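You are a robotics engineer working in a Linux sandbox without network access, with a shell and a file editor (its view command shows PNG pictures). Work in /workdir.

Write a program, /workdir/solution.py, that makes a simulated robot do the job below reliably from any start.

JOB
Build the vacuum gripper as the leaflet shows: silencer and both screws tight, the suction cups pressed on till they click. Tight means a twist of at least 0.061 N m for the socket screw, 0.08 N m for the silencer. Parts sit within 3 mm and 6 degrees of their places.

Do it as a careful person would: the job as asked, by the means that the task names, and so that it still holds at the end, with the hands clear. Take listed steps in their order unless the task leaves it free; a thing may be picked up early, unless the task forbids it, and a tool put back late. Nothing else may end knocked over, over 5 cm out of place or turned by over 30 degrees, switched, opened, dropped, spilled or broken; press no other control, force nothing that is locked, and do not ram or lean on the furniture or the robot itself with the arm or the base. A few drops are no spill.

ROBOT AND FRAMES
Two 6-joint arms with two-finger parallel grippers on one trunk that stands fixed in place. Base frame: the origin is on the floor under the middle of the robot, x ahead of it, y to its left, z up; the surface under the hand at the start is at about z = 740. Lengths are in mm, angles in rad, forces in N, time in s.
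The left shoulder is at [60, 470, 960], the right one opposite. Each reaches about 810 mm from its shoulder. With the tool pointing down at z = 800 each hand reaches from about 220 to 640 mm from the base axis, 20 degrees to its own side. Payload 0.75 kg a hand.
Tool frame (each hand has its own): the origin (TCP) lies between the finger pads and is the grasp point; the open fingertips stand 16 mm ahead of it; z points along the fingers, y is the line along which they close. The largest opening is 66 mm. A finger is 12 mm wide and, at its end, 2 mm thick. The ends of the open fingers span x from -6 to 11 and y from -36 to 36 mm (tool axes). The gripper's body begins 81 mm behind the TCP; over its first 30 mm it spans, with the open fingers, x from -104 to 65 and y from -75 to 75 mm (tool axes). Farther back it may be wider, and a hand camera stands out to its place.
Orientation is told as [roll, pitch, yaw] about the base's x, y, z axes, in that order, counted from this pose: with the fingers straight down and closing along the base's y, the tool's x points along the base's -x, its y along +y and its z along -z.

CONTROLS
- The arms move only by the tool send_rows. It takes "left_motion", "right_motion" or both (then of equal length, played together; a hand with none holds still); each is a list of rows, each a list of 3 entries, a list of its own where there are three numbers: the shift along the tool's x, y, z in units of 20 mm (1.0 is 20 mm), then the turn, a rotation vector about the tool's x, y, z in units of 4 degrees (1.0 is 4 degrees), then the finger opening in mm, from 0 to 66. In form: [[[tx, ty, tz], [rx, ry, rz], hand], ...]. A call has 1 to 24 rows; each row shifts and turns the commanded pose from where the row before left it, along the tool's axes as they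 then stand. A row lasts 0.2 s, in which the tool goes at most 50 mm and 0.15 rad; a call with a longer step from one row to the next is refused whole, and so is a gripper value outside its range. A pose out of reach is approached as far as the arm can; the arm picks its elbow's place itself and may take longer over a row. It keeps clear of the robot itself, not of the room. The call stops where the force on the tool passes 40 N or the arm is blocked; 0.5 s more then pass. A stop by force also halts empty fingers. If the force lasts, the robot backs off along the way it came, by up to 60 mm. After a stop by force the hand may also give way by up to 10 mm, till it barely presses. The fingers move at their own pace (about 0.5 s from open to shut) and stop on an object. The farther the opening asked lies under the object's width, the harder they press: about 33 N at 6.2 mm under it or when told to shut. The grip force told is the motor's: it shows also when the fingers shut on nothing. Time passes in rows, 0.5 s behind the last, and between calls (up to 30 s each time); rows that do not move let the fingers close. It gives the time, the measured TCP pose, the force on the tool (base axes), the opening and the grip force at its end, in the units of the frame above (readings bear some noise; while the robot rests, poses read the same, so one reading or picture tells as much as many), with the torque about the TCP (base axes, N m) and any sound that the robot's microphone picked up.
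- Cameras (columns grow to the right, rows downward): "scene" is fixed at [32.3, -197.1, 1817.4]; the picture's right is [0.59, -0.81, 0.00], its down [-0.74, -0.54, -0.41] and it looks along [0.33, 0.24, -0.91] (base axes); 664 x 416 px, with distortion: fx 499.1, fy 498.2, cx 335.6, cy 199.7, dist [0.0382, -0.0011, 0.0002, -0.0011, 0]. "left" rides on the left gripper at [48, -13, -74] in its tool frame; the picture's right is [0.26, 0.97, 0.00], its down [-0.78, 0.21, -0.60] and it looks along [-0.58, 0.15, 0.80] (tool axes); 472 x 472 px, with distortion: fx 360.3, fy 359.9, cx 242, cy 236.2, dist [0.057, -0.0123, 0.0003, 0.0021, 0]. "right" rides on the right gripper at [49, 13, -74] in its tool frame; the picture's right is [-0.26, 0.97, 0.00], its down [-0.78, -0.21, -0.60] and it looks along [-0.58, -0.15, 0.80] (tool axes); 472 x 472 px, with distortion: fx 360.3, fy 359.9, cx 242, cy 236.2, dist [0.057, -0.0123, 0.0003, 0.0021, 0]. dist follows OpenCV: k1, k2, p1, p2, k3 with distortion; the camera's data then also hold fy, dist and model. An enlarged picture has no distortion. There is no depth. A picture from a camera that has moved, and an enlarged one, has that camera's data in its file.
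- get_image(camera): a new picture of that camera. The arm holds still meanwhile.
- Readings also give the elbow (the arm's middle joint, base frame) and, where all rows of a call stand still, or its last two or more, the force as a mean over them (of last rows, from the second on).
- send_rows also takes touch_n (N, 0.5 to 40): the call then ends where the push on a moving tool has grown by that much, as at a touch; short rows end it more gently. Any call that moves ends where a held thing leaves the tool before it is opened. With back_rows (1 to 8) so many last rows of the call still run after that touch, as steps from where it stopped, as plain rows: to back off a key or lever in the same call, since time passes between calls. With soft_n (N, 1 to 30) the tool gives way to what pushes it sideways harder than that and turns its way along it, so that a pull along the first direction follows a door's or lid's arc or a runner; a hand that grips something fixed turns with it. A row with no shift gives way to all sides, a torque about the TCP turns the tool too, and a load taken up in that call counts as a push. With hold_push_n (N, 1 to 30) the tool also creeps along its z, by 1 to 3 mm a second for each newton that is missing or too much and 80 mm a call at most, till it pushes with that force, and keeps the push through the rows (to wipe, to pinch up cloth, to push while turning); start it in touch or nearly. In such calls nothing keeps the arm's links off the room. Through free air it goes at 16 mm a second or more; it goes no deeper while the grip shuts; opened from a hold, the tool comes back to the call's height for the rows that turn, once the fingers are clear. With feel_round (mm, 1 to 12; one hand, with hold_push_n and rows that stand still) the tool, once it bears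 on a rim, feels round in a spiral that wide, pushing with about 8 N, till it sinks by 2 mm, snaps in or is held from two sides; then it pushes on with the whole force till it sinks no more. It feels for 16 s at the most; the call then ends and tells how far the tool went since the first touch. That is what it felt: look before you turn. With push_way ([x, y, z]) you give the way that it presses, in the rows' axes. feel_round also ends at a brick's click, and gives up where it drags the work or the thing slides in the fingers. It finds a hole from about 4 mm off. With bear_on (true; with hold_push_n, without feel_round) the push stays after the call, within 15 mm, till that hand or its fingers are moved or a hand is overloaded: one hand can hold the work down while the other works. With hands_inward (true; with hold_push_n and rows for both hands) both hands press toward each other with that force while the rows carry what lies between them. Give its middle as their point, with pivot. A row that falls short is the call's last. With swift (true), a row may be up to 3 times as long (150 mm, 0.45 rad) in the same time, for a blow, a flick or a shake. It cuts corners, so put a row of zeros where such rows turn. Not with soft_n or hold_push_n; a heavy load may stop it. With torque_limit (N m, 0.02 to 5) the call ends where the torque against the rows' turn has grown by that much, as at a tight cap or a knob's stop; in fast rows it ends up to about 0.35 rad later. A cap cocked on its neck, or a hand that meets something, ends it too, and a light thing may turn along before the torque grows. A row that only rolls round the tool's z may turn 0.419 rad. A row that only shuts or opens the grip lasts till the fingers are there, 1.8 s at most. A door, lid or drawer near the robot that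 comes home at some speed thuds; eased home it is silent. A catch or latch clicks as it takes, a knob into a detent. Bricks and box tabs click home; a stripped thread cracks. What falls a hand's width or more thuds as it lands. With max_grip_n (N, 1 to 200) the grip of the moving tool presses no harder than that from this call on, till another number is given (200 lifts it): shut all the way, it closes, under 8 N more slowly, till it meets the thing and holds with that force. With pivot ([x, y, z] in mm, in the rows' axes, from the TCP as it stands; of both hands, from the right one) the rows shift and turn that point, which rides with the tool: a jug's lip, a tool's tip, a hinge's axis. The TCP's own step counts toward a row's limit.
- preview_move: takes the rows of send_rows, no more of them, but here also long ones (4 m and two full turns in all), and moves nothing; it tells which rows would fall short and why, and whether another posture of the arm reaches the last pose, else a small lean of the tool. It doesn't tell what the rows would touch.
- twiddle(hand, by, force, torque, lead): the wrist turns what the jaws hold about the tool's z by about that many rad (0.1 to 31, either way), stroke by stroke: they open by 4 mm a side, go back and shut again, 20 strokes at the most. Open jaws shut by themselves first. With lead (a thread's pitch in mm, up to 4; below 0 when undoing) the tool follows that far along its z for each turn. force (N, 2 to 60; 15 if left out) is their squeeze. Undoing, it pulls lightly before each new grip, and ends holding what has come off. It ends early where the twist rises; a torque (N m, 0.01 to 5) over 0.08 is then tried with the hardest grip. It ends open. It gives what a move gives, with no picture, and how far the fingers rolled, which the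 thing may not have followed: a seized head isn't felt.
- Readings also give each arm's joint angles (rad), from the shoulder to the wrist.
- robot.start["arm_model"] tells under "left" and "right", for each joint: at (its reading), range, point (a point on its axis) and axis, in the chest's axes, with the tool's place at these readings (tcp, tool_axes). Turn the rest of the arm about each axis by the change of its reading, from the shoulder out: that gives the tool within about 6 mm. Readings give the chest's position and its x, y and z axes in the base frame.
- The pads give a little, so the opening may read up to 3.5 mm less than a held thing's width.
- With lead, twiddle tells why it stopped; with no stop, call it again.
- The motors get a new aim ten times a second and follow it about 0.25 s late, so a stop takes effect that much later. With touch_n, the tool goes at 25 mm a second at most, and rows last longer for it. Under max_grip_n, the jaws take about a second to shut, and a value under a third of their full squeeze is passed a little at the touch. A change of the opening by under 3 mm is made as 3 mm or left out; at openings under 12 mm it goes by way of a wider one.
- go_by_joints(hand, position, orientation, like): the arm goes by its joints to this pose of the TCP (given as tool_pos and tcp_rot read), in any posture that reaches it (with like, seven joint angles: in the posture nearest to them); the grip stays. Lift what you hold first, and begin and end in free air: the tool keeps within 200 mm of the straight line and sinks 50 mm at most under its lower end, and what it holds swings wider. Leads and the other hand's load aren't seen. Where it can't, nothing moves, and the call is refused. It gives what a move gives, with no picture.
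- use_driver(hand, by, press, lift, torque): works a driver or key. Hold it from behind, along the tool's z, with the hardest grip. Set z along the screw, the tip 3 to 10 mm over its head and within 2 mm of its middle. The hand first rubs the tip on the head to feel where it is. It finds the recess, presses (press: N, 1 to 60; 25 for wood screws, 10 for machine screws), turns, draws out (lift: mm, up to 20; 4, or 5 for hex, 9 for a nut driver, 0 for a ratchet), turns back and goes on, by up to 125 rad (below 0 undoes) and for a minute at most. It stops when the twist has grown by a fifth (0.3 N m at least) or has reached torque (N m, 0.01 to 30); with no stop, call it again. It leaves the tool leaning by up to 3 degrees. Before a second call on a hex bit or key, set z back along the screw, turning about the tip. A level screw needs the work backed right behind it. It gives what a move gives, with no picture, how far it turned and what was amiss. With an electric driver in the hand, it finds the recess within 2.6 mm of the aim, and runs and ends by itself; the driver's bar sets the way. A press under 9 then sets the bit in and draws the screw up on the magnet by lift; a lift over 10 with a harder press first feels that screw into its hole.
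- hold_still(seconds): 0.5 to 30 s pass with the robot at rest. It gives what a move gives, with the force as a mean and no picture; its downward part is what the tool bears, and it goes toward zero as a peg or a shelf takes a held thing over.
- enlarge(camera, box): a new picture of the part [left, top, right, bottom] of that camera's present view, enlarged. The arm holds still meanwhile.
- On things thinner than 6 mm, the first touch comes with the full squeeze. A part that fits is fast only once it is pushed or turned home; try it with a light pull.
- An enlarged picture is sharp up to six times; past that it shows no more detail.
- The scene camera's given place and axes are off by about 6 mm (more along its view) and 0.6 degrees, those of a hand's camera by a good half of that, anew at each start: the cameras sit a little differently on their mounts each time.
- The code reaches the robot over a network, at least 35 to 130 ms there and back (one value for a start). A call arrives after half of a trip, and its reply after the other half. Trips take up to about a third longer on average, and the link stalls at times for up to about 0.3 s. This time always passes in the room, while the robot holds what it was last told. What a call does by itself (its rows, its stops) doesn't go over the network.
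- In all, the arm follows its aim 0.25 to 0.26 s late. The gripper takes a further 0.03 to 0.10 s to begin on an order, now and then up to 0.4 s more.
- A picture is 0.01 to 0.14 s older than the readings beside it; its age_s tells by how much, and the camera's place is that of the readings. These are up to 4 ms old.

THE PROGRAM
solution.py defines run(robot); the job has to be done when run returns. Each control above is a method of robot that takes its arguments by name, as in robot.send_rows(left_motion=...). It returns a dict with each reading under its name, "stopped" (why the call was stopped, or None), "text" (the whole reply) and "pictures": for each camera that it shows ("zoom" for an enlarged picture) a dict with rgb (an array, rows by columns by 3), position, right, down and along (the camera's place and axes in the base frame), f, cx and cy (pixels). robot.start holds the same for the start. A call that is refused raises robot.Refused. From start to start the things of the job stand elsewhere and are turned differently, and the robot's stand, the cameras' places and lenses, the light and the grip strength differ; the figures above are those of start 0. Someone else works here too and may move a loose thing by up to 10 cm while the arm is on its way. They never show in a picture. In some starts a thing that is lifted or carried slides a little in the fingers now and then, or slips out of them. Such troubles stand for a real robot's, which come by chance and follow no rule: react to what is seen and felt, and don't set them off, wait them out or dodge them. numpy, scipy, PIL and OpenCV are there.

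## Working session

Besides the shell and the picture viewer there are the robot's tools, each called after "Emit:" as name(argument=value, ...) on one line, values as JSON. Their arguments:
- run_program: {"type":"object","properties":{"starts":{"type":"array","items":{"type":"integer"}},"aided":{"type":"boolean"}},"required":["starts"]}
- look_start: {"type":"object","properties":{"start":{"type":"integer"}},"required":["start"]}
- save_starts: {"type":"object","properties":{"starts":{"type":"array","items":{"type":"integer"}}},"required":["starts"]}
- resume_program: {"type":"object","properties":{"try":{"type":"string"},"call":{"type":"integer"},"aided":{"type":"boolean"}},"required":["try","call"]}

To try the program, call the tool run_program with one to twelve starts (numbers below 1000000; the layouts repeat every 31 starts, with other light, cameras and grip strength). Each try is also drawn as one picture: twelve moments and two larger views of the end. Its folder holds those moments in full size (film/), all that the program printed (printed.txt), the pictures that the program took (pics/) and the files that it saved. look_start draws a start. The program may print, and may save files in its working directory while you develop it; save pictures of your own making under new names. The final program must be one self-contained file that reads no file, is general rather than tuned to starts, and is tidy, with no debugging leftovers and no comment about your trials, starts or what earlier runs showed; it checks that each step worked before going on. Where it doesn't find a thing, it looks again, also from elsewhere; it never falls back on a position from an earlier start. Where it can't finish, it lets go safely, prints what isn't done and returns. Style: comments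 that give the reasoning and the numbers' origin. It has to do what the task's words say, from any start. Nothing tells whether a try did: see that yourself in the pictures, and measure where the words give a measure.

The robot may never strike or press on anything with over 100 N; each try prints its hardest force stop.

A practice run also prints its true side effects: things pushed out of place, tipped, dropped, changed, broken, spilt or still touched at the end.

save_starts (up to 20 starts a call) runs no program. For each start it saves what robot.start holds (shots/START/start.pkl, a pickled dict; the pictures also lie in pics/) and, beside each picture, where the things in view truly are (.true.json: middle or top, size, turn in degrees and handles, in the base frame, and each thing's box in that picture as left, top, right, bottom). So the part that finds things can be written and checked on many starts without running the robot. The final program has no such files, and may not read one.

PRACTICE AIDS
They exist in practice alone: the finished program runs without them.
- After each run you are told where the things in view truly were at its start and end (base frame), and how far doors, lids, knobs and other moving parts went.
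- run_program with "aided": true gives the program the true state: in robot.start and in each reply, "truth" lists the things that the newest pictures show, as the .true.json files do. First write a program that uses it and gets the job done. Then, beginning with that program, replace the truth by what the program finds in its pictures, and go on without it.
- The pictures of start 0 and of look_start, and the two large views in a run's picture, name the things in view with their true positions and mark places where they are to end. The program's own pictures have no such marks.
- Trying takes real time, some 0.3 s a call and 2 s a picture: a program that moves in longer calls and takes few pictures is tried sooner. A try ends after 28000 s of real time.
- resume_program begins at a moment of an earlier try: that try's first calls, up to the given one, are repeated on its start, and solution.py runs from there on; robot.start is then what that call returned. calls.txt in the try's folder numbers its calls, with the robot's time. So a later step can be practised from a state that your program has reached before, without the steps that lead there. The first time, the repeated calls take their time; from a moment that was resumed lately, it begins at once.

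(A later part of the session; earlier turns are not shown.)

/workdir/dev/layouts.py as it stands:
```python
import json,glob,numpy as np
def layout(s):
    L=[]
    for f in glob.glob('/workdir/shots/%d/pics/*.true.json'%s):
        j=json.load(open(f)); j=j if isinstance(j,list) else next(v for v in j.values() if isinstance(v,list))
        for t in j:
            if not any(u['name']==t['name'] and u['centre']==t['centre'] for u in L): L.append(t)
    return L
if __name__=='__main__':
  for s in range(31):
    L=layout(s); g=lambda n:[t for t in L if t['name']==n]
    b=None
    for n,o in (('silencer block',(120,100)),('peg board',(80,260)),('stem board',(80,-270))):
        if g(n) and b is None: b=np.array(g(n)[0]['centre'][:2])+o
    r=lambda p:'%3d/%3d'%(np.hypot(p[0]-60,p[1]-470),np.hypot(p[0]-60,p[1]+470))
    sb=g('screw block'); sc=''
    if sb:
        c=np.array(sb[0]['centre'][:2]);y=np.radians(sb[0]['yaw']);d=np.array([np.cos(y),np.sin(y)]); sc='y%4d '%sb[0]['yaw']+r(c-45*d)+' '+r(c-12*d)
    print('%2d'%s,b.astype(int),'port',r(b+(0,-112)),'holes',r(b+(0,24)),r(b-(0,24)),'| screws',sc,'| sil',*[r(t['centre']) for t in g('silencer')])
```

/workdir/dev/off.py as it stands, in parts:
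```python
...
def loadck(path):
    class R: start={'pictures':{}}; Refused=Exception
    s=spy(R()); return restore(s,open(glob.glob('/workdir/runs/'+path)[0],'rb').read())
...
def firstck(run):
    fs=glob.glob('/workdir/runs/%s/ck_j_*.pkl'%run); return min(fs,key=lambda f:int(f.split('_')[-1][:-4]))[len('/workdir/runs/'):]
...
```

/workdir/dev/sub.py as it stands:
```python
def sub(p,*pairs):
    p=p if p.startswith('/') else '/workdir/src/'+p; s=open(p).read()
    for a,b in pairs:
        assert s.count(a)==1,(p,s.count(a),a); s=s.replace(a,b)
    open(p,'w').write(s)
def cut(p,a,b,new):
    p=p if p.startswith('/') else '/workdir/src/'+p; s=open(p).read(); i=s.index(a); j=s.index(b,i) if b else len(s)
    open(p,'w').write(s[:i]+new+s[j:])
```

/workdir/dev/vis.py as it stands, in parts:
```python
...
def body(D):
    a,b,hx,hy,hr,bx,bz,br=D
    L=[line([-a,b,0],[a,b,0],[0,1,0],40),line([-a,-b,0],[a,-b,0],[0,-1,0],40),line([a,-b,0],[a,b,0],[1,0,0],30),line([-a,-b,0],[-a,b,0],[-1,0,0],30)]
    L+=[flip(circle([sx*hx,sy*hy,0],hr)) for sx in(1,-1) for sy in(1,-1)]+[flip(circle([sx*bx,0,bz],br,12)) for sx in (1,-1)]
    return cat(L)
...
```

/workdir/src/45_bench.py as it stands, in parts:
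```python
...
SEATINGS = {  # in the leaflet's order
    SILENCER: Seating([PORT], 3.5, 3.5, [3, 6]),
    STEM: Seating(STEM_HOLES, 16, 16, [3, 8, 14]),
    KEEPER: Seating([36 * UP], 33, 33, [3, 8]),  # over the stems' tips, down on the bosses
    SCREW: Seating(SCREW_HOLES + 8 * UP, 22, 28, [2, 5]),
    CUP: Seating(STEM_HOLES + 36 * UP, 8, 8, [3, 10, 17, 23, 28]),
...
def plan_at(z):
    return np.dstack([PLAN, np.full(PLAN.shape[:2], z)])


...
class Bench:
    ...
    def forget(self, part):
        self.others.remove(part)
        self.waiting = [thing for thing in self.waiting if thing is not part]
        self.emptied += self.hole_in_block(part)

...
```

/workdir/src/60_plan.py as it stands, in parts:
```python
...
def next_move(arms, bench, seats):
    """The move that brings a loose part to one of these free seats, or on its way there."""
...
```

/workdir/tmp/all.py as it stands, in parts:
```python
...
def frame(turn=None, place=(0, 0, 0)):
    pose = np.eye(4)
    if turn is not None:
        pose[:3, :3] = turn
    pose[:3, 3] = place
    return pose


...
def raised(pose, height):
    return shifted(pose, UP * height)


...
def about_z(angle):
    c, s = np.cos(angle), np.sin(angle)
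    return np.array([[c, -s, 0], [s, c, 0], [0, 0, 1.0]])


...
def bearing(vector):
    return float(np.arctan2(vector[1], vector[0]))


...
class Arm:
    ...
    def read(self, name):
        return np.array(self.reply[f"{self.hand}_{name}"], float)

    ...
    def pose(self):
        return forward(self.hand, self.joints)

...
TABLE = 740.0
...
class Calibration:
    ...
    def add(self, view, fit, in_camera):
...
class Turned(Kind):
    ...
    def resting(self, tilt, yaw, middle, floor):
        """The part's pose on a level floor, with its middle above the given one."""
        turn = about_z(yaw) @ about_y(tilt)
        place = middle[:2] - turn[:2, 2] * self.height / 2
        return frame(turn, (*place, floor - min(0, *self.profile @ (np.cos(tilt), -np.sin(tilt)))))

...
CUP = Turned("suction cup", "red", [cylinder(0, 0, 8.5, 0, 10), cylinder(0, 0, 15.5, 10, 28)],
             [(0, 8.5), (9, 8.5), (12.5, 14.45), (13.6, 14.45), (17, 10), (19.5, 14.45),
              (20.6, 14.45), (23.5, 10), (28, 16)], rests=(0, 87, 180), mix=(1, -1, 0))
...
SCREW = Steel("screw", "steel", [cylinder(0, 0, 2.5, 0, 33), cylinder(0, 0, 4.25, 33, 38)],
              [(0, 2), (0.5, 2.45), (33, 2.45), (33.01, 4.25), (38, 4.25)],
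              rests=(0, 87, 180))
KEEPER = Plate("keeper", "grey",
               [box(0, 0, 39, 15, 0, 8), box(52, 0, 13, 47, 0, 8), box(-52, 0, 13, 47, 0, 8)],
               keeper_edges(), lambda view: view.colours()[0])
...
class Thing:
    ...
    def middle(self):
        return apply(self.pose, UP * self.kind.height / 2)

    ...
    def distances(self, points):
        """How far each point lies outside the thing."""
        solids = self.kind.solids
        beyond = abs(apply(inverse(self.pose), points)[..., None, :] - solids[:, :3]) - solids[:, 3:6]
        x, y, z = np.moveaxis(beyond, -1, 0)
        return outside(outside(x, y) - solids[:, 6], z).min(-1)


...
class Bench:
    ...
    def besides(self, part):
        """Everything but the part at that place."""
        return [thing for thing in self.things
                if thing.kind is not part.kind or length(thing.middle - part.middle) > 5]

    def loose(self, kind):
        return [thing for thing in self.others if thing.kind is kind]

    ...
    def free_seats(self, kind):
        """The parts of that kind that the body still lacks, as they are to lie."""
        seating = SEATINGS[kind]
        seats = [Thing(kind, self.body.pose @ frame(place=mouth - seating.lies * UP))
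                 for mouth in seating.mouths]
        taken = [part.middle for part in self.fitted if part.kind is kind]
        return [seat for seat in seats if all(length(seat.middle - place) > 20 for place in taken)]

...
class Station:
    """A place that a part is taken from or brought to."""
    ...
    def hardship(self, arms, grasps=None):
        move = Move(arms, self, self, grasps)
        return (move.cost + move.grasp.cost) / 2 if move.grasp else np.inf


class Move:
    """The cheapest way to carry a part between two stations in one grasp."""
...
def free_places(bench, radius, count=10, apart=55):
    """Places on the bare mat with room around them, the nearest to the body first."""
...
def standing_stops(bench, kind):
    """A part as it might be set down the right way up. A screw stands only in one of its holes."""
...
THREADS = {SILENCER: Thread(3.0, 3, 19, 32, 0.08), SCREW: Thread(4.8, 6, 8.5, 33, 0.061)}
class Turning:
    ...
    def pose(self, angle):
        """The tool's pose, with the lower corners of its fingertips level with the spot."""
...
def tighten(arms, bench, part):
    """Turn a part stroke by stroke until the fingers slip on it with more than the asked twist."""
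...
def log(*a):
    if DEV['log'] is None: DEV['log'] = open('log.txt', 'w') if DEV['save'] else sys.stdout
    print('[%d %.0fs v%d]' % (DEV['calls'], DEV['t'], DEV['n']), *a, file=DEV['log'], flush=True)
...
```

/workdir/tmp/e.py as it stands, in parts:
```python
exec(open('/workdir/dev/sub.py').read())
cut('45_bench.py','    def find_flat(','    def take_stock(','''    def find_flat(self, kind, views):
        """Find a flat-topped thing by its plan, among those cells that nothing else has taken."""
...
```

View /workdir/tmp/m.png

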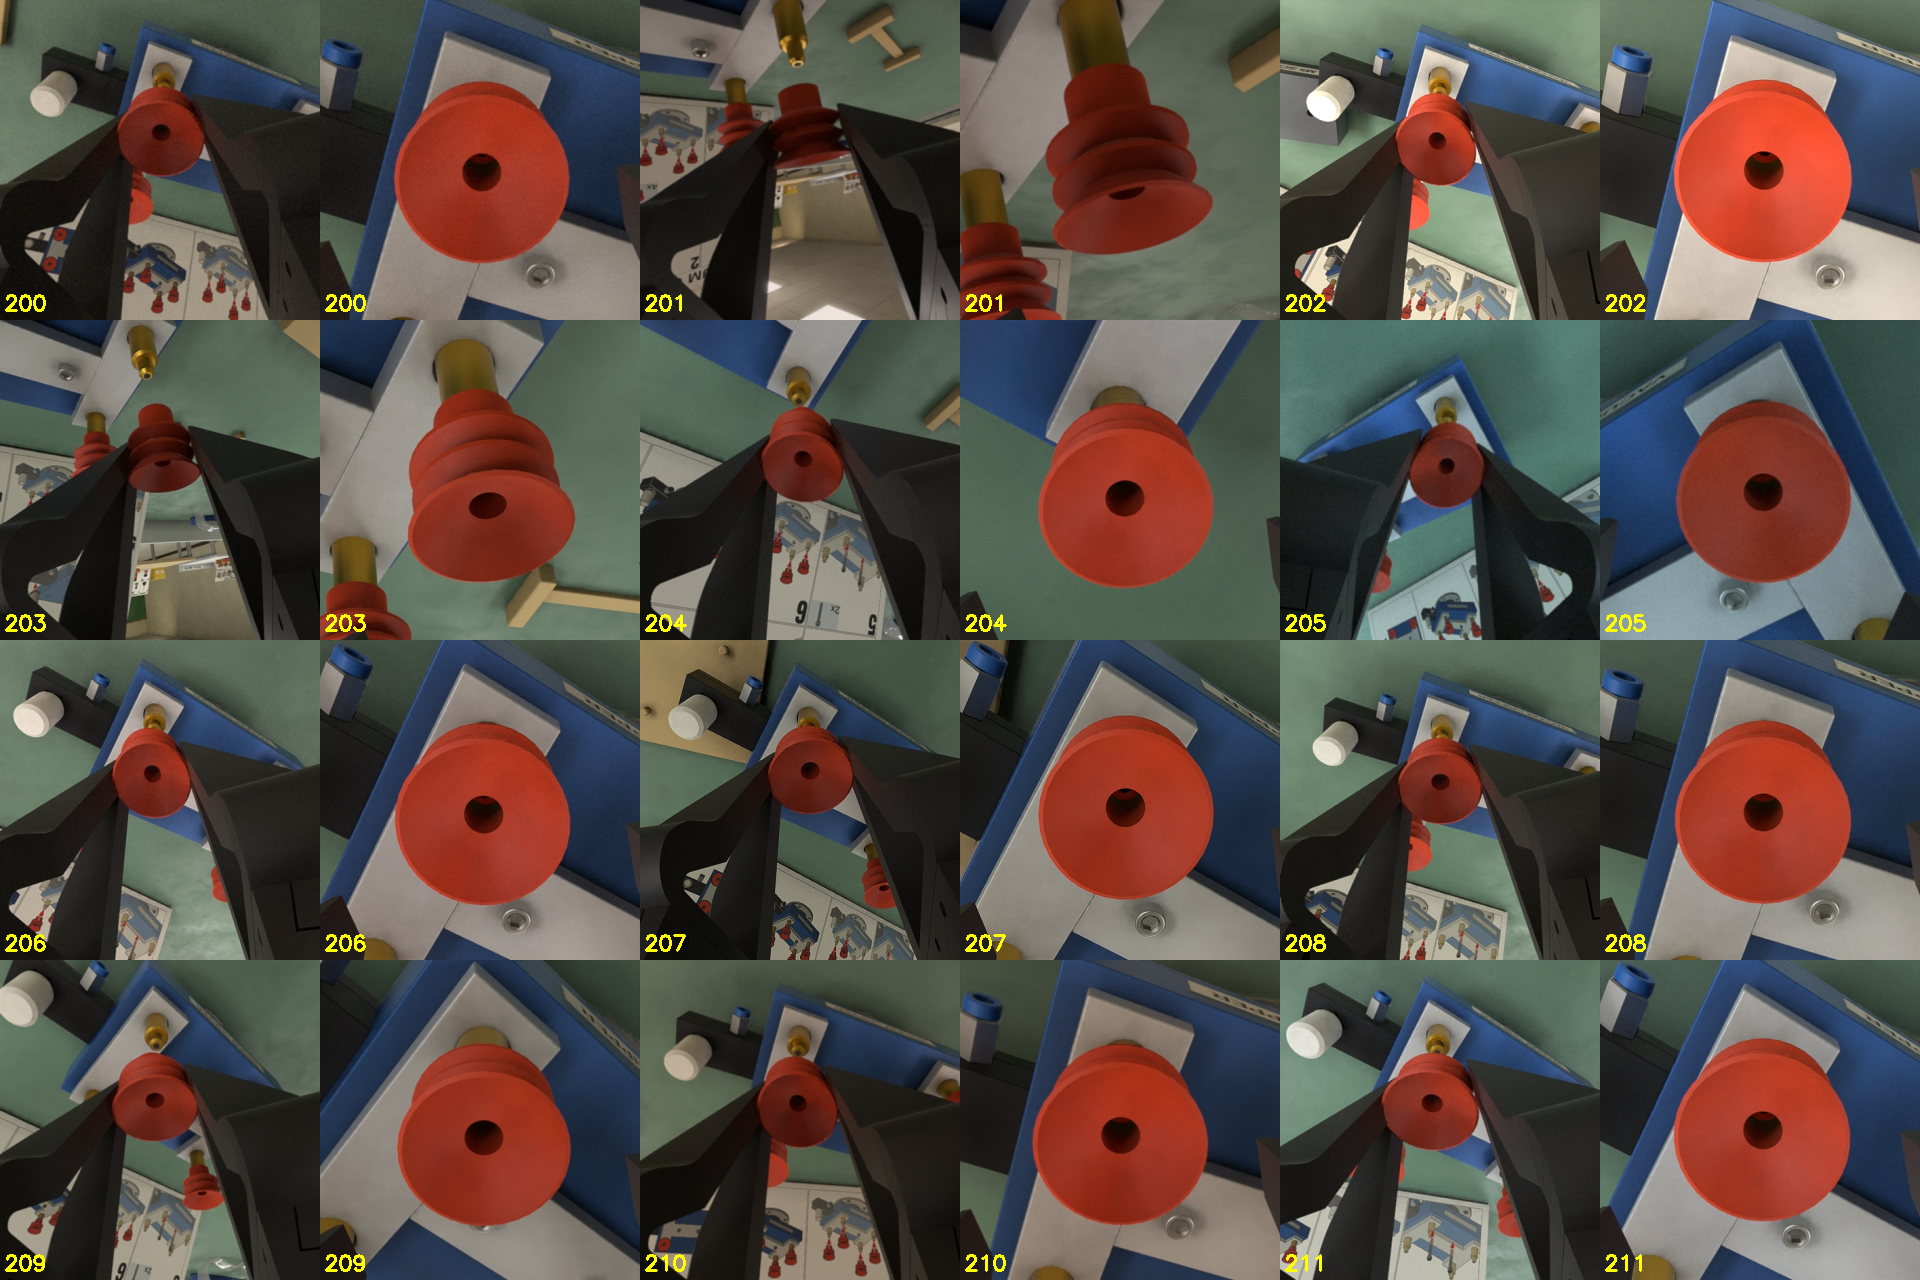

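```bash
cd /workdir && cat src/60_plan.py; cat dev/tplan.py; ls -d runs/*start24 runs/*start55 runs/*start117 runs/*start148 2>/dev/null
```

```text
# ---------------------------------------------------------------------------------------------
# Choosing an arm and a grasp. The body stands at the edge of both arms' reach, so the hand often
# has to lean; some parts must be set down on the way and taken up anew.
# ---------------------------------------------------------------------------------------------

PAD_X = sum(TIP_X) / 2  # the middle of the fingers
STAND_OFF = 45.0        # how far the hand stands back from a part, and how far it lifts one
FULL_STRETCH = 597.0    # beyond this the elbow is too straight for fine moves
RELAY_COST = 4.0
# The robot's platform and shoulders, with the margin that the robot itself keeps from them.
TRUNK = Kind("trunk", None, [box(0, 0, 186, 700, 0, 833)]
             + [cylinder(*shoulder(hand)[:2], radius, 0, top) for hand in SIDE
                for radius, top in ((108, 900), (90, 1000))])


def lattice(xs, ys, zs, spacing=18):
    axes = [np.linspace(low, high, int((high - low) / spacing) + 2) for low, high in (xs, ys, zs)]
    return list(itertools.product(*axes))


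@functools.lru_cache(None)
def hand_points(opening):
    """Points all over the hand, in the tool's axes: fingers, rail, both cameras, wrist."""
    points = (lattice((-30, 18), (-75, 75), (-95, -78)) + lattice((47, 64), (-21, 21), (-91, -75))
              + [(x, y, z) for x, z in ((-34, -81), (-35, -89), (-45, -96)) for y in (-16, -5, 5, 16)]
              + lattice((-105, -55), (-24, 24), (-140, -98), 30)
              + lattice((-25, 25), (-25, 25), (-225, -115), 30))
    for up in (0, 4, 9, 15, 21, 27, 33, 39, 45, 51, 57, 63, 69, 85):
        spread = 0.4 * min(up, 69)
        xs = np.linspace(TIP_X[0] - spread, TIP_X[1] + spread, int(spread / 5) + 2)
        points += [(x, side * (opening / 2 + y), TIP - up) for x in xs for side in (1, -1)
                   for y in (SPLAY * min(up, 69), min(1 + 0.42 * up, 26))]
    return np.array(points)


def backed(tool, by=STAND_OFF):
    """The hand comes and goes halfway between along its fingers and straight down."""
    return shifted(tool, by * unit(UP - tool[:3, 2]))


class Grasp:
    """A way to hold a part: a spot of it lies between the fingers, depth behind their tips.

    The hand tilts about its closing line and leans across it. Open, it leaves room mm in all.
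    """

    def __init__(self, spot, heading, tilt, width, depth=0.0, aside=0.0, room=16, cost=0.0, lean=0.0):
        turn = tool_turn(heading, tilt) @ turn_by((lean, 0, 0))
        pad = (PAD_X + aside * np.sin(2 * tilt), 0, TIP - depth)
        slope = abs(turn[2, 1])  # of the closing line; the higher finger has to get a grip, too
        self.tool = frame(turn, spot - UP * slope * width / 2 - turn @ pad)  # in the part's axes
        self.width, self.cost = width, cost
        self.opening = round((width + room) / np.sqrt(1 - slope**2))

    def is_firm(self, arm):
        """Whether the opening is that of the part; pads and rubber give a little."""
        return 0.6 * self.width < arm.opening < self.width + 3


TILTS = np.radians(np.arange(-144, 145, 8))


def round_grasps(kind, height, width, **options):
    """Grasps of a round part at each tilt at which no collar of it is in the way."""
    pad = [(x, width / 2 + SPLAY * depth, TIP - depth) for depth in np.arange(-1, 40, 1.5)
           for x in np.linspace(TIP_X[0] - FLARE * depth - 1, TIP_X[1] + FLARE * depth + 1, 20)]
    grasps = [Grasp(UP * height, 0, tilt, width, **options) for tilt in TILTS]
    return [grasp for grasp in grasps if Thing(kind, inverse(grasp.tool)).distances(pad).min() > -0.7]


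def pinches(height, width):
    """Grasps of a standing part by its very top, with barely open fingers.

    Between the end of the reach and the body's edge there may be only two degrees of tilt to spare.
    """
    return [Grasp(UP * height, 0, tilt, width, depth=2.5, aside=3, room=7,
                  cost=5 * abs(lean), lean=lean)
            for lean in (0, 0.15, -0.15, 0.3, -0.3, 0.45, -0.45)
            for tilt in np.linspace(-1.2, 1.2, 41 if lean else 201)]


def keeper_grasps():
    """By the spine, or less firmly by a crossbar; the fingertips stay above its underside."""
    grasps = []
    for tilt in TILTS[abs(TILTS) < 1.3]:
        z = 1.5 + 5 * abs(np.sin(tilt))
        grasps += [Grasp((12 * np.sin(tilt), 0, z), 0, tilt, 30)]
        grasps += [Grasp((x, -24 * np.sign(tilt + 0.01), z), np.pi / 2, tilt, 26, cost=2.0)
                   for x in (52, -52)]
    return [grasp for grasp in grasps if Thing(KEEPER, inverse(grasp.tool)).distances(
        hand_points(grasp.opening)).min() > 2]


# Leaning fingers reach a part that lies low on the mat with their lower corners only.
LOW = dict(depth=4, aside=-2)
GRASPS = {
    SILENCER: round_grasps(SILENCER, 28, 19, depth=8) + round_grasps(SILENCER, 28, 19, cost=2, **LOW),
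    STEM: (round_grasps(STEM, 31, 12.5, depth=8) + round_grasps(STEM, 31, 12.5, cost=2, **LOW)
           + round_grasps(STEM, 38, 12.5, cost=4, **LOW) + round_grasps(STEM, 7, 11.7, cost=5, **LOW)),
    KEEPER: keeper_grasps(),
    SCREW: (round_grasps(SCREW, 35.5, 8.5, depth=4.5)
            + round_grasps(SCREW, 35.5, 8.5, depth=1.7, aside=-2, cost=5)),
    CUP: round_grasps(CUP, 17, 30, depth=9) + round_grasps(CUP, 19, 30, cost=4, **LOW),
}
# These are too weak for fitting a part, but get it out from close behind the body.
PINCHES = {SILENCER: pinches(37, 19), STEM: pinches(40, 12.5), CUP: pinches(27, 31)}


def posture_cost(hand, tool, limit=FULL_STRETCH):
    """Grows as the arm nears its full stretch or its wrist gets straight; endless out of reach."""
    reach = stretch(hand, tool)
    if not 170 < reach < limit:
        return np.inf
    q = backward(hand, tool)
    if (q < JOINT_LOW).any() or (q > JOINT_HIGH).any():
        return np.inf
    strains = np.maximum([(reach - 545) / 35, (reach - 583) / 6, (0.65 - q[4]) / 0.25], 0)
    return strains @ strains + 0.2 * q[3]**2 + 0.04 * q[5]**2


def gaps(arm, tool, points, things):
    """The least distance of some points, in the tool's axes, from the table and from each thing."""
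    # Far from the fingertips the hand's place is less sure.
    doubt = 0.03 * np.maximum(np.linalg.norm(points, axis=1) - 30, 0)
    points = apply(tool, points)
    # The robot keeps clear of itself by its readings, which are off.
    as_read = tool @ inverse(forward(arm.hand, backward(arm.hand, tool) - arm.offsets))
    things = things + [Thing(TRUNK, as_read), Thing(TRUNK, frame(place=(-15, 0, -15)))]
    near = [thing for thing in things if thing.distances(points[::17]).min() < 70]
    return np.array([(points[:, 2] - TABLE - doubt).min()]
                    + [(thing.distances(points) - doubt).min() for thing in near])


def best_reach(arm, hold, opening, part, things, spins=32):
    """The cost and the tool's pose for the best turn, about a part's axis, of a hold on it."""
    spins = np.linspace(0, 2 * np.pi, 2 if part.kind is KEEPER else spins, endpoint=False)
    tools = [part.pose @ frame(about_z(spin)) @ hold for spin in spins]
    slope = 1 if part.kind is KEEPER else 0.15 + abs(hold[2, 1])  # that the closing line may have
    ways = [(posture_cost(arm.hand, tool) + 0.75 * np.arccos(min(-tool[2, 2], 1)) ** 2, tool)
            for tool in tools if abs(tool[2, 1]) < slope and tool[2, 2] < -0.25]
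    best = np.inf, None
    for cost, tool in sorted(ways, key=first):
        if cost >= best[0]:
            break
        ends = backed(tool), raised(tool, STAND_OFF)
        if things[0].distances(apply(tool, hand_points(opening))).min() < 0:
            continue  # the body; this quick test spares most of the slow ones
        if any(np.isinf(posture_cost(arm.hand, end, FULL_STRETCH + 3)) for end in ends):
            continue
        steps = [share * (inverse(tool) @ end)[:3, 3] for end in ends for share in (0.4, 1)]
        swept = np.concatenate([hand_points(opening) + step for step in [0] + steps])
        best = min(best, (cost + crowding(gaps(arm, tool, swept, things)), tool), key=first)
    return best


def crowding(clear):
    """A cost that grows as these gaps narrow."""
    if clear.min() < 0.3:
        return np.inf
    return (1.5 * np.maximum(1 - clear / 14, 0) ** 2 + np.maximum(1 - clear / 4, 0)).sum()


class Station:
    """A place that a part is taken from or brought to."""

    def __init__(self, part, things, spins=32):
        @functools.cache
        def reach(arm, grasp):
            return best_reach(arm, grasp.tool, grasp.opening, part, things, spins)

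        self.part, self.reach = part, reach

    def hardship(self, arms, grasps=None):
        move = Move(arms, self, self, grasps)
        return (move.cost + move.grasp.cost) / 2 if move.grasp else np.inf


class Move:
    """The cheapest way to carry a part between two stations in one grasp."""

    def __init__(self, arms, source, goal, grasps=None):
        self.part, self.goal, self.cost, self.grasp = source.part, goal.part, np.inf, None
        for grasp, arm in itertools.product(grasps or GRASPS[self.part.kind], arms):
            cost = grasp.cost
            for station in (source, goal):
                cost += station.reach(arm, grasp)[0] if cost < self.cost else 0
            if cost < self.cost:
                self.cost, self.arm, self.grasp = cost, arm, grasp
                self.pick, self.put = source.reach(arm, grasp)[1], goal.reach(arm, grasp)[1]

    def aim_at(self, bench, goals):
        """Choose anew among some goals, the first ones first, for the part as it is now held."""
        hold, least = inverse(self.arm.held.pose), np.inf
        for goal in goals:
            cost, put = best_reach(self.arm, hold, self.grasp.opening, goal, bench.besides(goal))
            if cost < least - 2:
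                least, self.goal, self.put = cost, goal, put
        if np.isinf(least):
            raise Trouble(f"the {self.part.kind.name} sits askew in the fingers")


def free_places(bench, radius, count=10, apart=55):
    """Places on the bare mat with room around them, the nearest to the body first."""
    room = CELL * ndimage.distance_transform_edt(np.pad(bench.mat > 0, 1))[1:-1:10, 1:-1:10]
    places = np.c_[PLAN[::10, ::10][room > radius], np.full((room > radius).sum(), TABLE + 4)]
    places = places[np.min([thing.distances(places) for thing in bench.things], 0) > radius + 12]
    chosen = []
    best = bench.body.pose[:2, 3] * (0.8, 0.5)  # in front of the body, toward the robot's middle
    for place in sorted(places[places[:, 0] > 250], key=lambda place: length(place[:2] - best)):
        if len(chosen) < count and all(length(place - other) > apart for other in chosen):
            chosen.append(place)
    return chosen


def standing_stops(bench, kind):
    """A part as it might be set down the right way up. A screw stands only in one of its holes."""
    if kind is SCREW:
        return [seat for seat in bench.free_seats(SCREW) if bench.besides(seat) == bench.things]
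    if kind is KEEPER:
        poses = [frame(about_z(yaw), (*place[:2], TABLE))
                 for place in free_places(bench, 50) for yaw in np.arange(0, np.pi, np.pi / 6)]
        way_down = np.concatenate([kind.edges[:, 0] + UP * z for z in range(0, 100, 20)])
        return [Thing(kind, pose) for pose in poses
                if all(thing.distances(apply(pose, way_down)).min() > 12 for thing in bench.things)]
    return [Thing(kind, kind.resting(0, 0, place, TABLE)) for place in free_places(bench, 30)]


def lying_stops(bench, kind):
    """A round part as it might be laid on its side, to be taken up anew from another direction."""
    tilts = [] if kind is KEEPER else kind.rests[np.sin(kind.rests) > 0.5]
    # Roomy places come first; but a hand-over may have to make do with a gap that both arms reach.
    places = free_places(bench, 45, 6) + free_places(bench, kind.height / 2 + 9, 12, 35)
    return [Thing(kind, kind.resting(tilt, yaw, place, TABLE)) for tilt in tilts
            for place in places for yaw in np.arange(0, 2 * np.pi, np.pi / 6)]


def hanging_stops(bench, arm):
    """A held part as it might be lowered just as it hangs, to fall over when it is let go."""
    points = np.r_[arm.held.points, hand_points(OPEN) + 2 * UP]
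    stops = []
    for place in free_places(bench, 50):
        turn = tool_turn(bearing(place - shoulder(arm.hand)), 0.3)
        tool = frame(turn, (*place[:2], TABLE - (points @ turn[2]).min()))
        stops.append(Thing(arm.held.kind, tool @ arm.held.pose))
    return stops


def best_way(arms, source, goal, stages, enough):
    """The whole cost and the first move of the best way with at most one stop from each stage."""
    move = Move(arms, source, goal)
    best = move.cost, move
    for stage, stops in reversed(list(enumerate(stages))):
        for stop in stops:
            if best[0] < enough + RELAY_COST * (len(stages) - stage):
                break
            move = Move(arms, source, stop)
            if move.cost + RELAY_COST < best[0]:
                rest, _ = best_way(arms, stop, goal, stages[stage + 1:], enough)
                best = min(best, (move.cost + RELAY_COST + rest, move), key=first)
    return best


def freeing_move(arms, bench, kinds):
    """A move into the open for a part that the hand could hardly take once its turn has come."""
    built = []
    for kind in SEATINGS:
        built += bench.free_seats(kind)
        for part in bench.loose(kind) if kind in kinds and kind in PINCHES else []:
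            things = bench.besides(part)
            if abs(part.pose[2, 2] - 1) > 0.1 or Station(part, things + built).hardship(arms) < 6.5:
                continue
            source = Station(part, things, spins=128)
            grasps = sorted(PINCHES[kind], key=lambda grasp: source.hardship(arms, [grasp]))[:8]
            stops = [Station(stop, things) for stop in standing_stops(bench, kind)]
            moves = [(Move(arms, source, stop, grasps), stop.hardship(arms)) for stop in stops]
            cost, move = min(((move.cost + later, move) for move, later in moves if later < 4),
                             key=first, default=(np.inf, None))
            log('freeing', kind.name, part.middle, cost, move and move.grasp and move.grasp.tool[2, 1])  #DEV
            if np.isfinite(cost):
                trace_move(move, cost, [])  #DEV
                return move
    return None


def next_move(arms, bench, seats):
    """The move that brings a loose part to one of these free seats, or on its way there."""
    kind = seats[0].kind
    if not bench.loose(kind):
        raise Trouble(f"no {kind.name} is to be seen")
    # Once the stems stand in the body, they bar the way to what is behind it.
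    if move := freeing_move(arms, bench, SEATINGS if len(bench.fitted) < 2 else [kind]):
        return move
    sources, goals = ([Station(part, bench.besides(part)) for part in parts]
                      for parts in (bench.loose(kind), seats))
    hardship = {station: station.hardship(arms) for station in sources + goals}
    costs = [[min(Move(arms, source, goal).cost, 20) for goal in goals] for source in sources]
    pairs = [(sources[i], goals[j]) for i, j in zip(*linear_sum_assignment(costs))]
    # What has fallen on the body comes first, then the hardest seat, while few parts are in the way.
    pairs.sort(key=lambda pair: (pair[0].part.middle[2] < BODY_TOP, -hardship[pair[1]]))
    for source, goal in pairs:
        least = hardship[source] + hardship[goal]
        if np.isinf(least):
            continue
        is_upright = source.part.pose[2, 2] > 0.9 and kind is not SCREW
        stages = [[Station(stop, bench.besides(source.part)) for stop in stops(bench, kind)]
                  for stops in (lying_stops, standing_stops)[int(is_upright):]]
        cost, move = best_way(arms, source, goal, stages, least + 3)
        if np.isfinite(cost):
            trace_move(move, cost, seats)  #DEV
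            return move
    raise Trouble(f"there is no way to bring a {kind.name} to its place")


# tplan.py [-v] layouts: plan the whole job on benches built from the true places
exec(open('/workdir/dev/off.py').read()); sys.path.insert(0,'/workdir/dev')
from layouts import layout
ref=loadck('027_start4/ck_j_57.pkl')
def truebench(s,off=(5,0)):
    L=layout(s); g=lambda n:[t for t in L if t['name']==n]; rng=np.random.default_rng(s)
    p=next(np.array(g(n)[0]['centre'][:2])+o for n,o in (('silencer block',(125,100)),('peg board',(85,260)),('stem board',(85,-270))) if g(n))+off
    b=Bench(frame(about_z(-np.pi/2),(*p,BODY_TOP))); P=lambda t,z:frame(about_z(np.radians(t['yaw'])),(*np.add(t['centre'][:2],off),z))
    d=p-ref.bench.body.pose[:2,3]; b.others=[Thing(LEAFLET,shifted(ref.bench.loose(LEAFLET)[0].pose,(*d,0)))]
    b.mat=np.float32((PLAN[...,0]>p[0]-200)&(abs(PLAN[...,1]-p[1])<650))*2-1
    for t in L:
        n=t['name']; k={'brass stem':STEM,'suction cup':CUP,'silencer':SILENCER}.get(n)
        if k: b.others.append(Thing(k,k.resting(np.radians(t['tilt']),rng.uniform(0,7),np.add(t['centre'][:2],off),TABLE) if t['tilt']>45 else P(t,t['centre'][2]-k.height/2)))
        for k in BOARDS:
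            if k.name==n: b.others.append(Thing(k,P(t,TABLE)))
        if n=='keeper': b.others+=[Thing(KEEPER,P(t,752)),Thing(KEEPER_REST,P(t,TABLE))]
        if n=='screw block' or n=='hex driver' and not g('screw block'): B=P(t,TABLE) if n=='screw block' else P(t,744)@inverse(DRIVER_IN_BLOCK); b.others+=[Thing(SCREW_BLOCK,B),Thing(DRIVER,B@DRIVER_IN_BLOCK)]+[Thing(SCREW,B@h) for h in SCREWS_IN_BLOCK]
    return b
class Done(Exception): pass
def park(*a): raise Done
if __name__=='__main__':
  V='-v' in sys.argv; _tm=trace_move; _log=log
  def trace_move(m,cost,seats):
    if V: _tm(m,cost,seats)
    else: print('%s%s%.0f%s'%(m.part.kind.name[:2],m.arm.hand[0].upper(),m.cost,'' if m.goal in seats else '>'),end=' ')
  def log(*a): _log(*a) if V else a[0]=='tighten' and print('T'+a[1][0].upper()+a[2][6:9]+'/'+a[2].split()[-1],end=' ')
  for s in [int(a) for a in sys.argv[1:] if a!='-v']:
    b=truebench(s); t0=time.time(); print('%2d'%s,end=' ')
    for k in SEATINGS:
        for _ in range(12):
            seats=b.free_seats(k)
            if not seats: break
            try: m=next_move(ref.arms,b,seats)
            except Trouble as e: print('!!'+('none' if 'to be seen' in str(e) else 'NOWAY'),k.name[:3],end=' '); b.fitted+=seats; break
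            b.forget(m.part); (b.fitted.append if m.goal in seats else b.put_down)(m.goal)
        for p in b.fitted:
            if p.kind is k and k in THREADS:
                try: tighten(ref.arms,b,p)
                except Done: p.pose=raised(p.pose,-THREADS[k].depth)
                except Trouble as e: print('!!',e,end=' ')
    print('%.0fs'%(time.time()-t0),flush=True)
runs/027_start24
runs/029_start24
runs/030_start55
runs/032_start117
```

```bash
cd /workdir && grep -h "MOVE keeper" runs/027_start24/log.txt runs/029_start24/log.txt runs/030_start55/log.txt runs/032_start117/log.txt | cut -c1-150; echo; grep -c "MOVE keeper" runs/03[012]*/log.txt | grep -v ":1$"; cat > tmp/t53.py <<'E'
exec(open('/workdir/dev/off.py').read())
import re
for run in ('029_start24','030_start55','032_start117'):
    n=int(re.search(r'\[(\d+) \d+s v\d+\] MOVE keeper',open('/workdir/runs/%s/log.txt'%run).read())[1])
    job=loadck('%s/ck_j_%d.pkl'%(run,n)); b=job.bench; arms=job.arms; k=b.loose(KEEPER)[0]; seat=b.free_seats(KEEPER)[0]
    src=Station(k,b.besides(k)); goal=Station(seat,b.besides(seat))
    print(run,k.middle,b.body.pose[:3,3],'hard',src.hardship(arms),goal.hardship(arms),'direct',Move(arms,src,goal).cost)
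    print([tuple(p[:2].astype(int).tolist()) for p in free_places(b,50)])
    for s in standing_stops(b,KEEPER):
        st=Station(s,b.besides(k)); c1=Move(arms,src,st).cost; c2=Move(arms,st,goal).cost
        if np.isfinite(c1+c2): print('  ',s.middle,round(np.degrees(bearing(s.pose[:3,0]))),'%.1f %.1f'%(c1,c2))
E
OMP_NUM_THREADS=1 python3 tmp/t53.py
```

```text
[287 439s v57] MOVE keeper left [602.  70. 756.] -> [430. -60. 744.] RELAY w 26 cost 12.9 pick 24/556 [-0.3  0.8  0.9] put 24/545 [-0.5  0.9  1.3]
[313 480s v60] MOVE keeper right [431. -61. 744.] -> [ 551. -146.  808.]  w 30 cost 4.1 pick 16/510 [0.3 0.8 2.1] put 16/562 [0.3 1.2 2. ]
[271 440s v57] MOVE keeper left [600.  70. 756.] -> [410. -60. 744.] RELAY w 26 cost 11.9 pick 24/554 [-0.4  0.8  0.9] put 24/536 [-0.5  0.9  1.4]
[292 476s v60] MOVE keeper right [411. -61. 744.] -> [ 551. -145.  808.]  w 30 cost 3.1 pick 16/500 [ 0.3  0.8 -1. ] put 16/565 [ 0.3  1.2 -1.2]

runs/030_start55/log.txt:2
runs/030_start57/log.txt:2
runs/031_start100/log.txt:2
runs/031_start105/log.txt:2
runs/032_start117/log.txt:2
runs/032_start119/log.txt:2
runs/032_start120/log.txt:2Traceback (most recent call last):
  File "/workdir/tmp/t53.py", line 4, in <module>
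    n=int(re.search(r'\[(\d+) \d+s v\d+\] MOVE keeper',open('/workdir/runs/%s/log.txt'%run).read())[1])
          ~~~~~~~~~~~~~~~~~~~~~~~~~~~~~~~~~~~~~~~~~~~~~~~~~~~~~~~~~~~~~~~~~~~~~~~~~~~~~~~~~~~~~~~~~^^^
TypeError: 'NoneType' object is not subscriptable
```

```bash
cd /workdir && sed -i "s/('029_start24','030_start55','032_start117')/('030_start55','032_start117','030_start57','032_start119','031_start105','032_start120')/" tmp/t53.py; OMP_NUM_THREADS=1 python3 tmp/t53.py
```

```text
030_start55 [602.  70. 756.] [ 551.36 -145.6   801.5 ] hard 2.790254987045269 1.1348042658019866 direct inf
[(430, -60), (650, 200), (530, 280), (450, 300), (710, 200), (650, 260), (410, 340), (490, 340), (550, 340), (710, 260)]
   [430. -60. 744.] 90 4.9 4.0
032_start117 [600.  70. 756.] [ 551.13 -145.04  801.5 ] hard 2.791990781769121 1.1384284664778797 direct inf
[(410, -60), (650, 200), (530, 280), (450, 300), (650, 260), (710, 220), (410, 340), (490, 340), (710, 280), (550, 360)]
   [410. -60. 744.] 0 5.3 3.1
   [410. -60. 744.] 60 5.6 3.0
   [410. -60. 744.] 90 4.9 3.1
   [410. -60. 744.] 120 6.7 3.1
030_start57 [504. 116. 756.] [ 448.29 -151.87  801.5 ] hard 2.747294883616681 0.7213275819287864 direct inf
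[(330, -80), (450, -20), (510, -20), (630, 140), (450, 260), (310, 280), (530, 240), (370, 300), (630, 200), (590, 240)]
   [330. -80. 744.] 60 5.6 3.4
   [330. -80. 744.] 90 4.0 2.7
032_start119 [502. 118. 756.] [ 447.97 -150.66  801.5 ] hard 2.748260939294507 0.7215075734174897 direct inf
[(330, -80), (450, -20), (510, -20), (630, 140), (450, 260), (310, 280), (510, 260), (370, 300), (570, 240), (630, 200)]
   [330. -80. 744.] 90 4.0 2.7
031_start105 [524. 170. 756.] [493.62   0.67 801.5 ] hard 1.7358228874612693 2.8383902873514115 direct 3.695665848372204
[(650, -140), (510, 300), (670, -200), (590, 300), (550, 340), (490, -380), (690, -260), (510, 380), (390, -400), (650, 320)]
   [590. 300. 744.] 120 3.6 4.5
   [590. 300. 744.] 150 3.6 4.9
   [550. 340. 744.] 0 3.6 4.8
   [550. 340. 744.] 30 3.6 4.5
   [550. 340. 744.] 60 3.7 4.4
   [550. 340. 744.] 90 3.7 4.4
   [550. 340. 744.] 120 3.6 4.5
   [550. 340. 744.] 150 3.6 4.9
   [510. 380. 744.] 90 3.7 4.4
   [510. 380. 744.] 120 3.6 4.3
   [650. 320. 744.] 0 3.8 4.5
   [650. 320. 744.] 30 4.0 4.5
   [650. 320. 744.] 60 4.8 4.8
   [650. 320. 744.] 90 4.7 4.7
   [650. 320. 744.] 120 4.1 4.5
   [650. 320. 744.] 150 3.8 4.5
032_start120 [624.  12. 756.] [ 549.82 -156.35  801.5 ] hard 3.299303583311126 0.9396101009113225 direct inf
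[(410, -80), (670, -260), (650, 140), (410, 240), (670, -320), (470, 260), (710, 140), (650, 200), (430, 300), (610, 260)]
   [410. -80. 744.] 0 6.6 2.9
   [410. -80. 744.] 60 6.5 2.9
```

```bash
cd /workdir && python3 - <<'E'
exec(open('/workdir/dev/sub.py').read())
sub('60_plan.py',("""        poses = [frame(about_z(yaw), (*place[:2], TABLE))
                 for place in free_places(bench, 50) for yaw in np.arange(0, np.pi, np.pi / 6)]
""","""        places = free_places(bench, 50) + free_places(bench, 36, 20, 25)
        poses = [frame(about_z(yaw), (*place[:2], TABLE))
                 for place in places for yaw in np.arange(0, np.pi, np.pi / 12)]
"""))
sub('45_bench.py',("""        self.others.remove(part)
        self.waiting""","""        self.others.remove(part)
        self.mat[part.distances(plan_at(part.middle[2])) < 20] = 1
        self.waiting"""))
E
cat > dev/tmargin.py <<'E'
# tmargin.py k pattern: plan the whole job from the first checkpoint; for each relay count the workable stops
exec(open('/workdir/dev/off.py').read())
class Done(Exception): pass
def park(*a): raise Done
def log(*a): pass
LAST=[]
_bw=best_way; depth=[0]
def best_way(arms,source,goal,stages,enough):
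    depth[0]+=1; r=_bw(arms,source,goal,stages,enough); depth[0]-=1
    if depth[0]==0: LAST[:]=[source,goal,stages]
    return r
def trace_move(m,cost,seats):
    s='%s%s%.0f'%(m.part.kind.name[:2],m.arm.hand[0].upper(),m.cost)
    if not seats: s+='F'
    elif m.goal not in seats:
        src,goal,stages=LAST; depth[0]+=1; P=set(); n=0
        direct=Move(arms,src,goal).cost
        for i,st in reversed(list(enumerate(stages))):
            for x in st:
                key=tuple((x.part.middle[:2]/10).round())
                if len(P)<4 and key not in P and np.isfinite(Move(arms,src,x).cost) and np.isfinite(best_way(arms,x,goal,stages[i+1:],100)[0]): P.add(key)
        depth[0]-=1; s+='>(%s%d%s)'%('' if np.isinf(direct) else 'd',len(P),'!!' if len(P)<3 and np.isinf(direct) else '')
    if m.cost>6 or len(s)>5: print(s,end=' ')
for d in sorted(glob.glob('/workdir/runs/%s/log.txt'%sys.argv[2]))[int(sys.argv[1])::2]:
    run=d.split('/')[-2]; job=loadck(firstck(run)); b=job.bench; arms=job.arms; t0=time.time(); print(run,'L%d'%(int(run[9:])%31),end=' ')
    for k in SEATINGS:
        for _ in range(14):
            seats=b.free_seats(k)
            if not seats: break
            try: m=next_move(arms,b,seats)
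            except Trouble as e: print('!!!'+('none' if 'to be seen' in str(e) else 'NOWAY'),k.name[:3],end=' '); b.fitted+=seats; break
            b.forget(m.part); (b.fitted.append if m.goal in seats else b.put_down)(m.goal)
        for p in b.fitted:
            if p.kind is k and k in THREADS:
                try: tighten(arms,b,p)
                except Done: p.pose=raised(p.pose,-THREADS[k].depth)
                except Trouble as e: print('!!!',e,end=' ')
    print('%.0fs'%(time.time()-t0),flush=True)
E
export OMP_NUM_THREADS=1; (timeout 1500 python3 dev/tmargin.py 0 '03[012]*' > tmp/g0.txt 2>&1 &) ; (timeout 1500 python3 dev/tmargin.py 1 '03[012]*' > tmp/g1.txt 2>&1 &) ; sleep 500; sort tmp/g0.txt tmp/g1.txt
```

```text
030_start34 L3 stR6 148s
030_start37 L6 99s
030_start46 L15 scR7 51s
030_start47 L16 74s
030_start49 L18 77s
030_start51 L20 76s
030_start54 L23 70s
030_start55 L24 stR9 keL5>(4) 78s
030_start56 L25 68s
030_start57 L26 keL4>(4) 76s
030_start60 L29 65s
```

```bash
cd /workdir && sleep 570; sort tmp/g0.txt tmp/g1.txt | tail -n +11
```

```text
030_start60 L29 65s
030_start61 L30 suL6F scR10>(2!!) scR12>(1!!) scL10 scL11 98s
031_start100 L7 suR10 69s
031_start101 L8 135s
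031_start102 L9 66s
031_start103 L10 76s
031_start104 L11 suR5>(4) 81s
031_start105 L12 108s
031_start106 L13 60s
031_start107 L14 keL6 77s
031_start108 L15 scR7 54s
031_start109 L16 68s
031_start110 L17 67s
031_start111 L18 72s
032_start112 L19 101s
032_start114 L21 stL6>(4) 80s
```

```bash
cd /workdir && sleep 300; sort tmp/g0.txt tmp/g1.txt | tail -n +25
```

```text
032_start112 L19 101s
032_start113 L20 75s
032_start114 L21 stL6>(4) 80s
032_start115 L22 stL10 stL7 keL6 82s
032_start116 L23 72s
032_start117 L24 stR9 keL5>(4) 77s
032_start118 L25 65s
032_start119 L26 keL4>(4) 71s
032_start120 L27 stL4>(4) keL6>(4) 66s
032_start122 L29 62s
```

```bash
cd /workdir && pkill -f tmargin; ls -d runs/033* runs/034* | tr '\n' ' '; export OMP_NUM_THREADS=1; (for p in 033_start124 034_start125 033_start126 033_start128 034_start129 032_start121; do timeout 500 python3 dev/tmargin.py 0 $p; done > tmp/g2.txt 2>&1 &); cat > tmp/t54.py <<'E'
exec(open('/workdir/dev/off.py').read())
import re
for run in ('034_start154',):
  for n in re.findall(r'\[(\d+) \d+s v\d+\] MOVE screw right',open('/workdir/runs/%s/log.txt'%run).read()):
    job=loadck('%s/ck_j_%s.pkl'%(run,n)); b=job.bench; arms=job.arms; k=[s for s in b.loose(SCREW) if s.pose[2,2]>.9][0]; seat=b.free_seats(SCREW)[0]
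    src=Station(k,b.besides(k)); goal=Station(seat,b.besides(seat))
    print(run,k.middle,b.body.pose[:3,3],[(t.kind.name,t.middle[:2].round()) for t in b.others])
    print([tuple(p[:2].astype(int).tolist()) for p in free_places(b,45,6)+free_places(b,28,12,35)])
    for p in free_places(b,24,45,19):
        R=[]
        for yaw in np.arange(0,2*np.pi,np.pi/12):
            st=Station(Thing(SCREW,SCREW.resting(SCREW.rests[1],yaw,p,TABLE)),b.besides(k)); c1=Move(arms,src,st).cost; c2=Move(arms,st,goal).cost if np.isfinite(c1) else np.inf
            if np.isfinite(c1+c2): R.append('%d:%.0f'%(round(np.degrees(yaw)),c1+c2))
        print(p[:2],*R,flush=True)
    break
E
timeout 560 python3 tmp/t54.py
```

```text
runs/033_start124 runs/033_start125 runs/033_start126 runs/033_start127 runs/033_start128 runs/033_start129 runs/033_start130 runs/033_start131 runs/033_start132 runs/033_start133 runs/033_start154 runs/033_start185 runs/034_start125 runs/034_start129 runs/034_start130 runs/034_start134 runs/034_start135 runs/034_start136 runs/034_start137 runs/034_start138 runs/034_start139 runs/034_start140 runs/034_start154 runs/034_start185 034_start154 [598.65 -97.08 763.  ] [549.08 150.27 801.5 ] [('leaflet', array([782., 125.])), ('peg board', array([ 430., -142.])), ('stem board', array([464., 422.])), ('silencer block', array([424.,  50.])), ('screw block', array([ 596., -142.])), ('hex driver', array([ 594., -181.])), ('screw', array([599., -97.])), ('screw', array([ 597., -130.])), ('keeper rest', array([598., 372.])), ('suction cup', array([424., 247.])), ('suction cup', array([431., 121.])), ('suction cup', array([437., -36.])), ('suction cup', array([ 431., -160.]))]
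[(610, -20), (650, 40), (430, -260), (490, -260), (710, -160), (550, -280), (390, 160), (510, -20), (470, 200), (390, 200), (550, -20), (530, -60), (590, -20), (490, 260), (630, 40), (630, 0), (530, 280), (570, 260)]
[490.   0.] 165:24
[390. 160.] 210:20 225:20 240:20 255:21
[450. 180.]
[490. -20.]
[470. 180.]
[390. 180.] 225:21 240:21 255:22
[510. -20.] 165:28 180:25
[450. 200.]
[490. -40.]
[470. 200.]
[530. -20.]
[390. 200.]
[510. -40.] 165:24
[550. -20.]
[530. -40.] 165:23
[470. 220.]
[550. -40.] 165:23
[570. -20.]
[530. -60.] 165:22
[590. -20.]
[610.  20.]
[530. -80.] 150:24
[610.   0.]
[590. -40.]
[630.  60.]
[490. 260.]
[630.  40.]
[610. -20.]
[ 530. -100.]
[630.  20.]
[630.   0.]
[610. -40.]
[470. 280.]
[490. 280.]
[650.  60.]
[630. -20.]
[650.  40.]
[ 530. -120.]
[510. 280.]
[650.  20.]
[630. -40.]
[650.   0.]
[530. 280.]
[570. 260.]
[390. 300.]
```

```bash
cd /workdir && python3 - <<'E'
exec(open('/workdir/dev/sub.py').read())
sub('60_plan.py',("""    return [Thing(kind, kind.resting(tilt, yaw, place, TABLE)) for tilt in tilts
            for place in places for yaw in np.arange(0, 2 * np.pi, np.pi / 6)]
""","""    # There only a narrow range of turns may do, so each search tries others.
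    return [Thing(kind, kind.resting(tilt, yaw, place, TABLE)) for tilt in tilts for place in places
            for yaw in (np.arange(12) + np.random.random()) * np.pi / 6]
"""))
E
sleep 200; cat tmp/g2.txt; cat > tmp/t55.py <<'E'
exec(open('/workdir/dev/off.py').read())
import re
run='032_start117'
n=int(re.search(r'\[(\d+) \d+s v\d+\] MOVE keeper',open('/workdir/runs/%s/log.txt'%run).read())[1])
job=loadck('%s/ck_j_%d.pkl'%(run,n)); b=job.bench
t=time.time(); S=standing_stops(b,KEEPER); print(len(S),time.time()-t)
t=time.time(); m=next_move(job.arms,b,b.free_seats(KEEPER)); print(time.time()-t)
t=time.time(); b.forget(b.loose(CUP)[0]); print(time.time()-t)
E
OMP_NUM_THREADS=1 python3 tmp/t55.py
```

```text
033_start124 L0 94s
034_start125 L1 62s
123 0.8795204162597656
[271 0s v57] MOVE keeper left [600.  70. 756.] -> [410. -60. 744.] RELAY w 26 cost 11.9 pick 24/554 [-0.4  0.8  0.9] put 24/521 [-0.4  0.7  1.1]
12.397814989089966
0.0592494010925293
```

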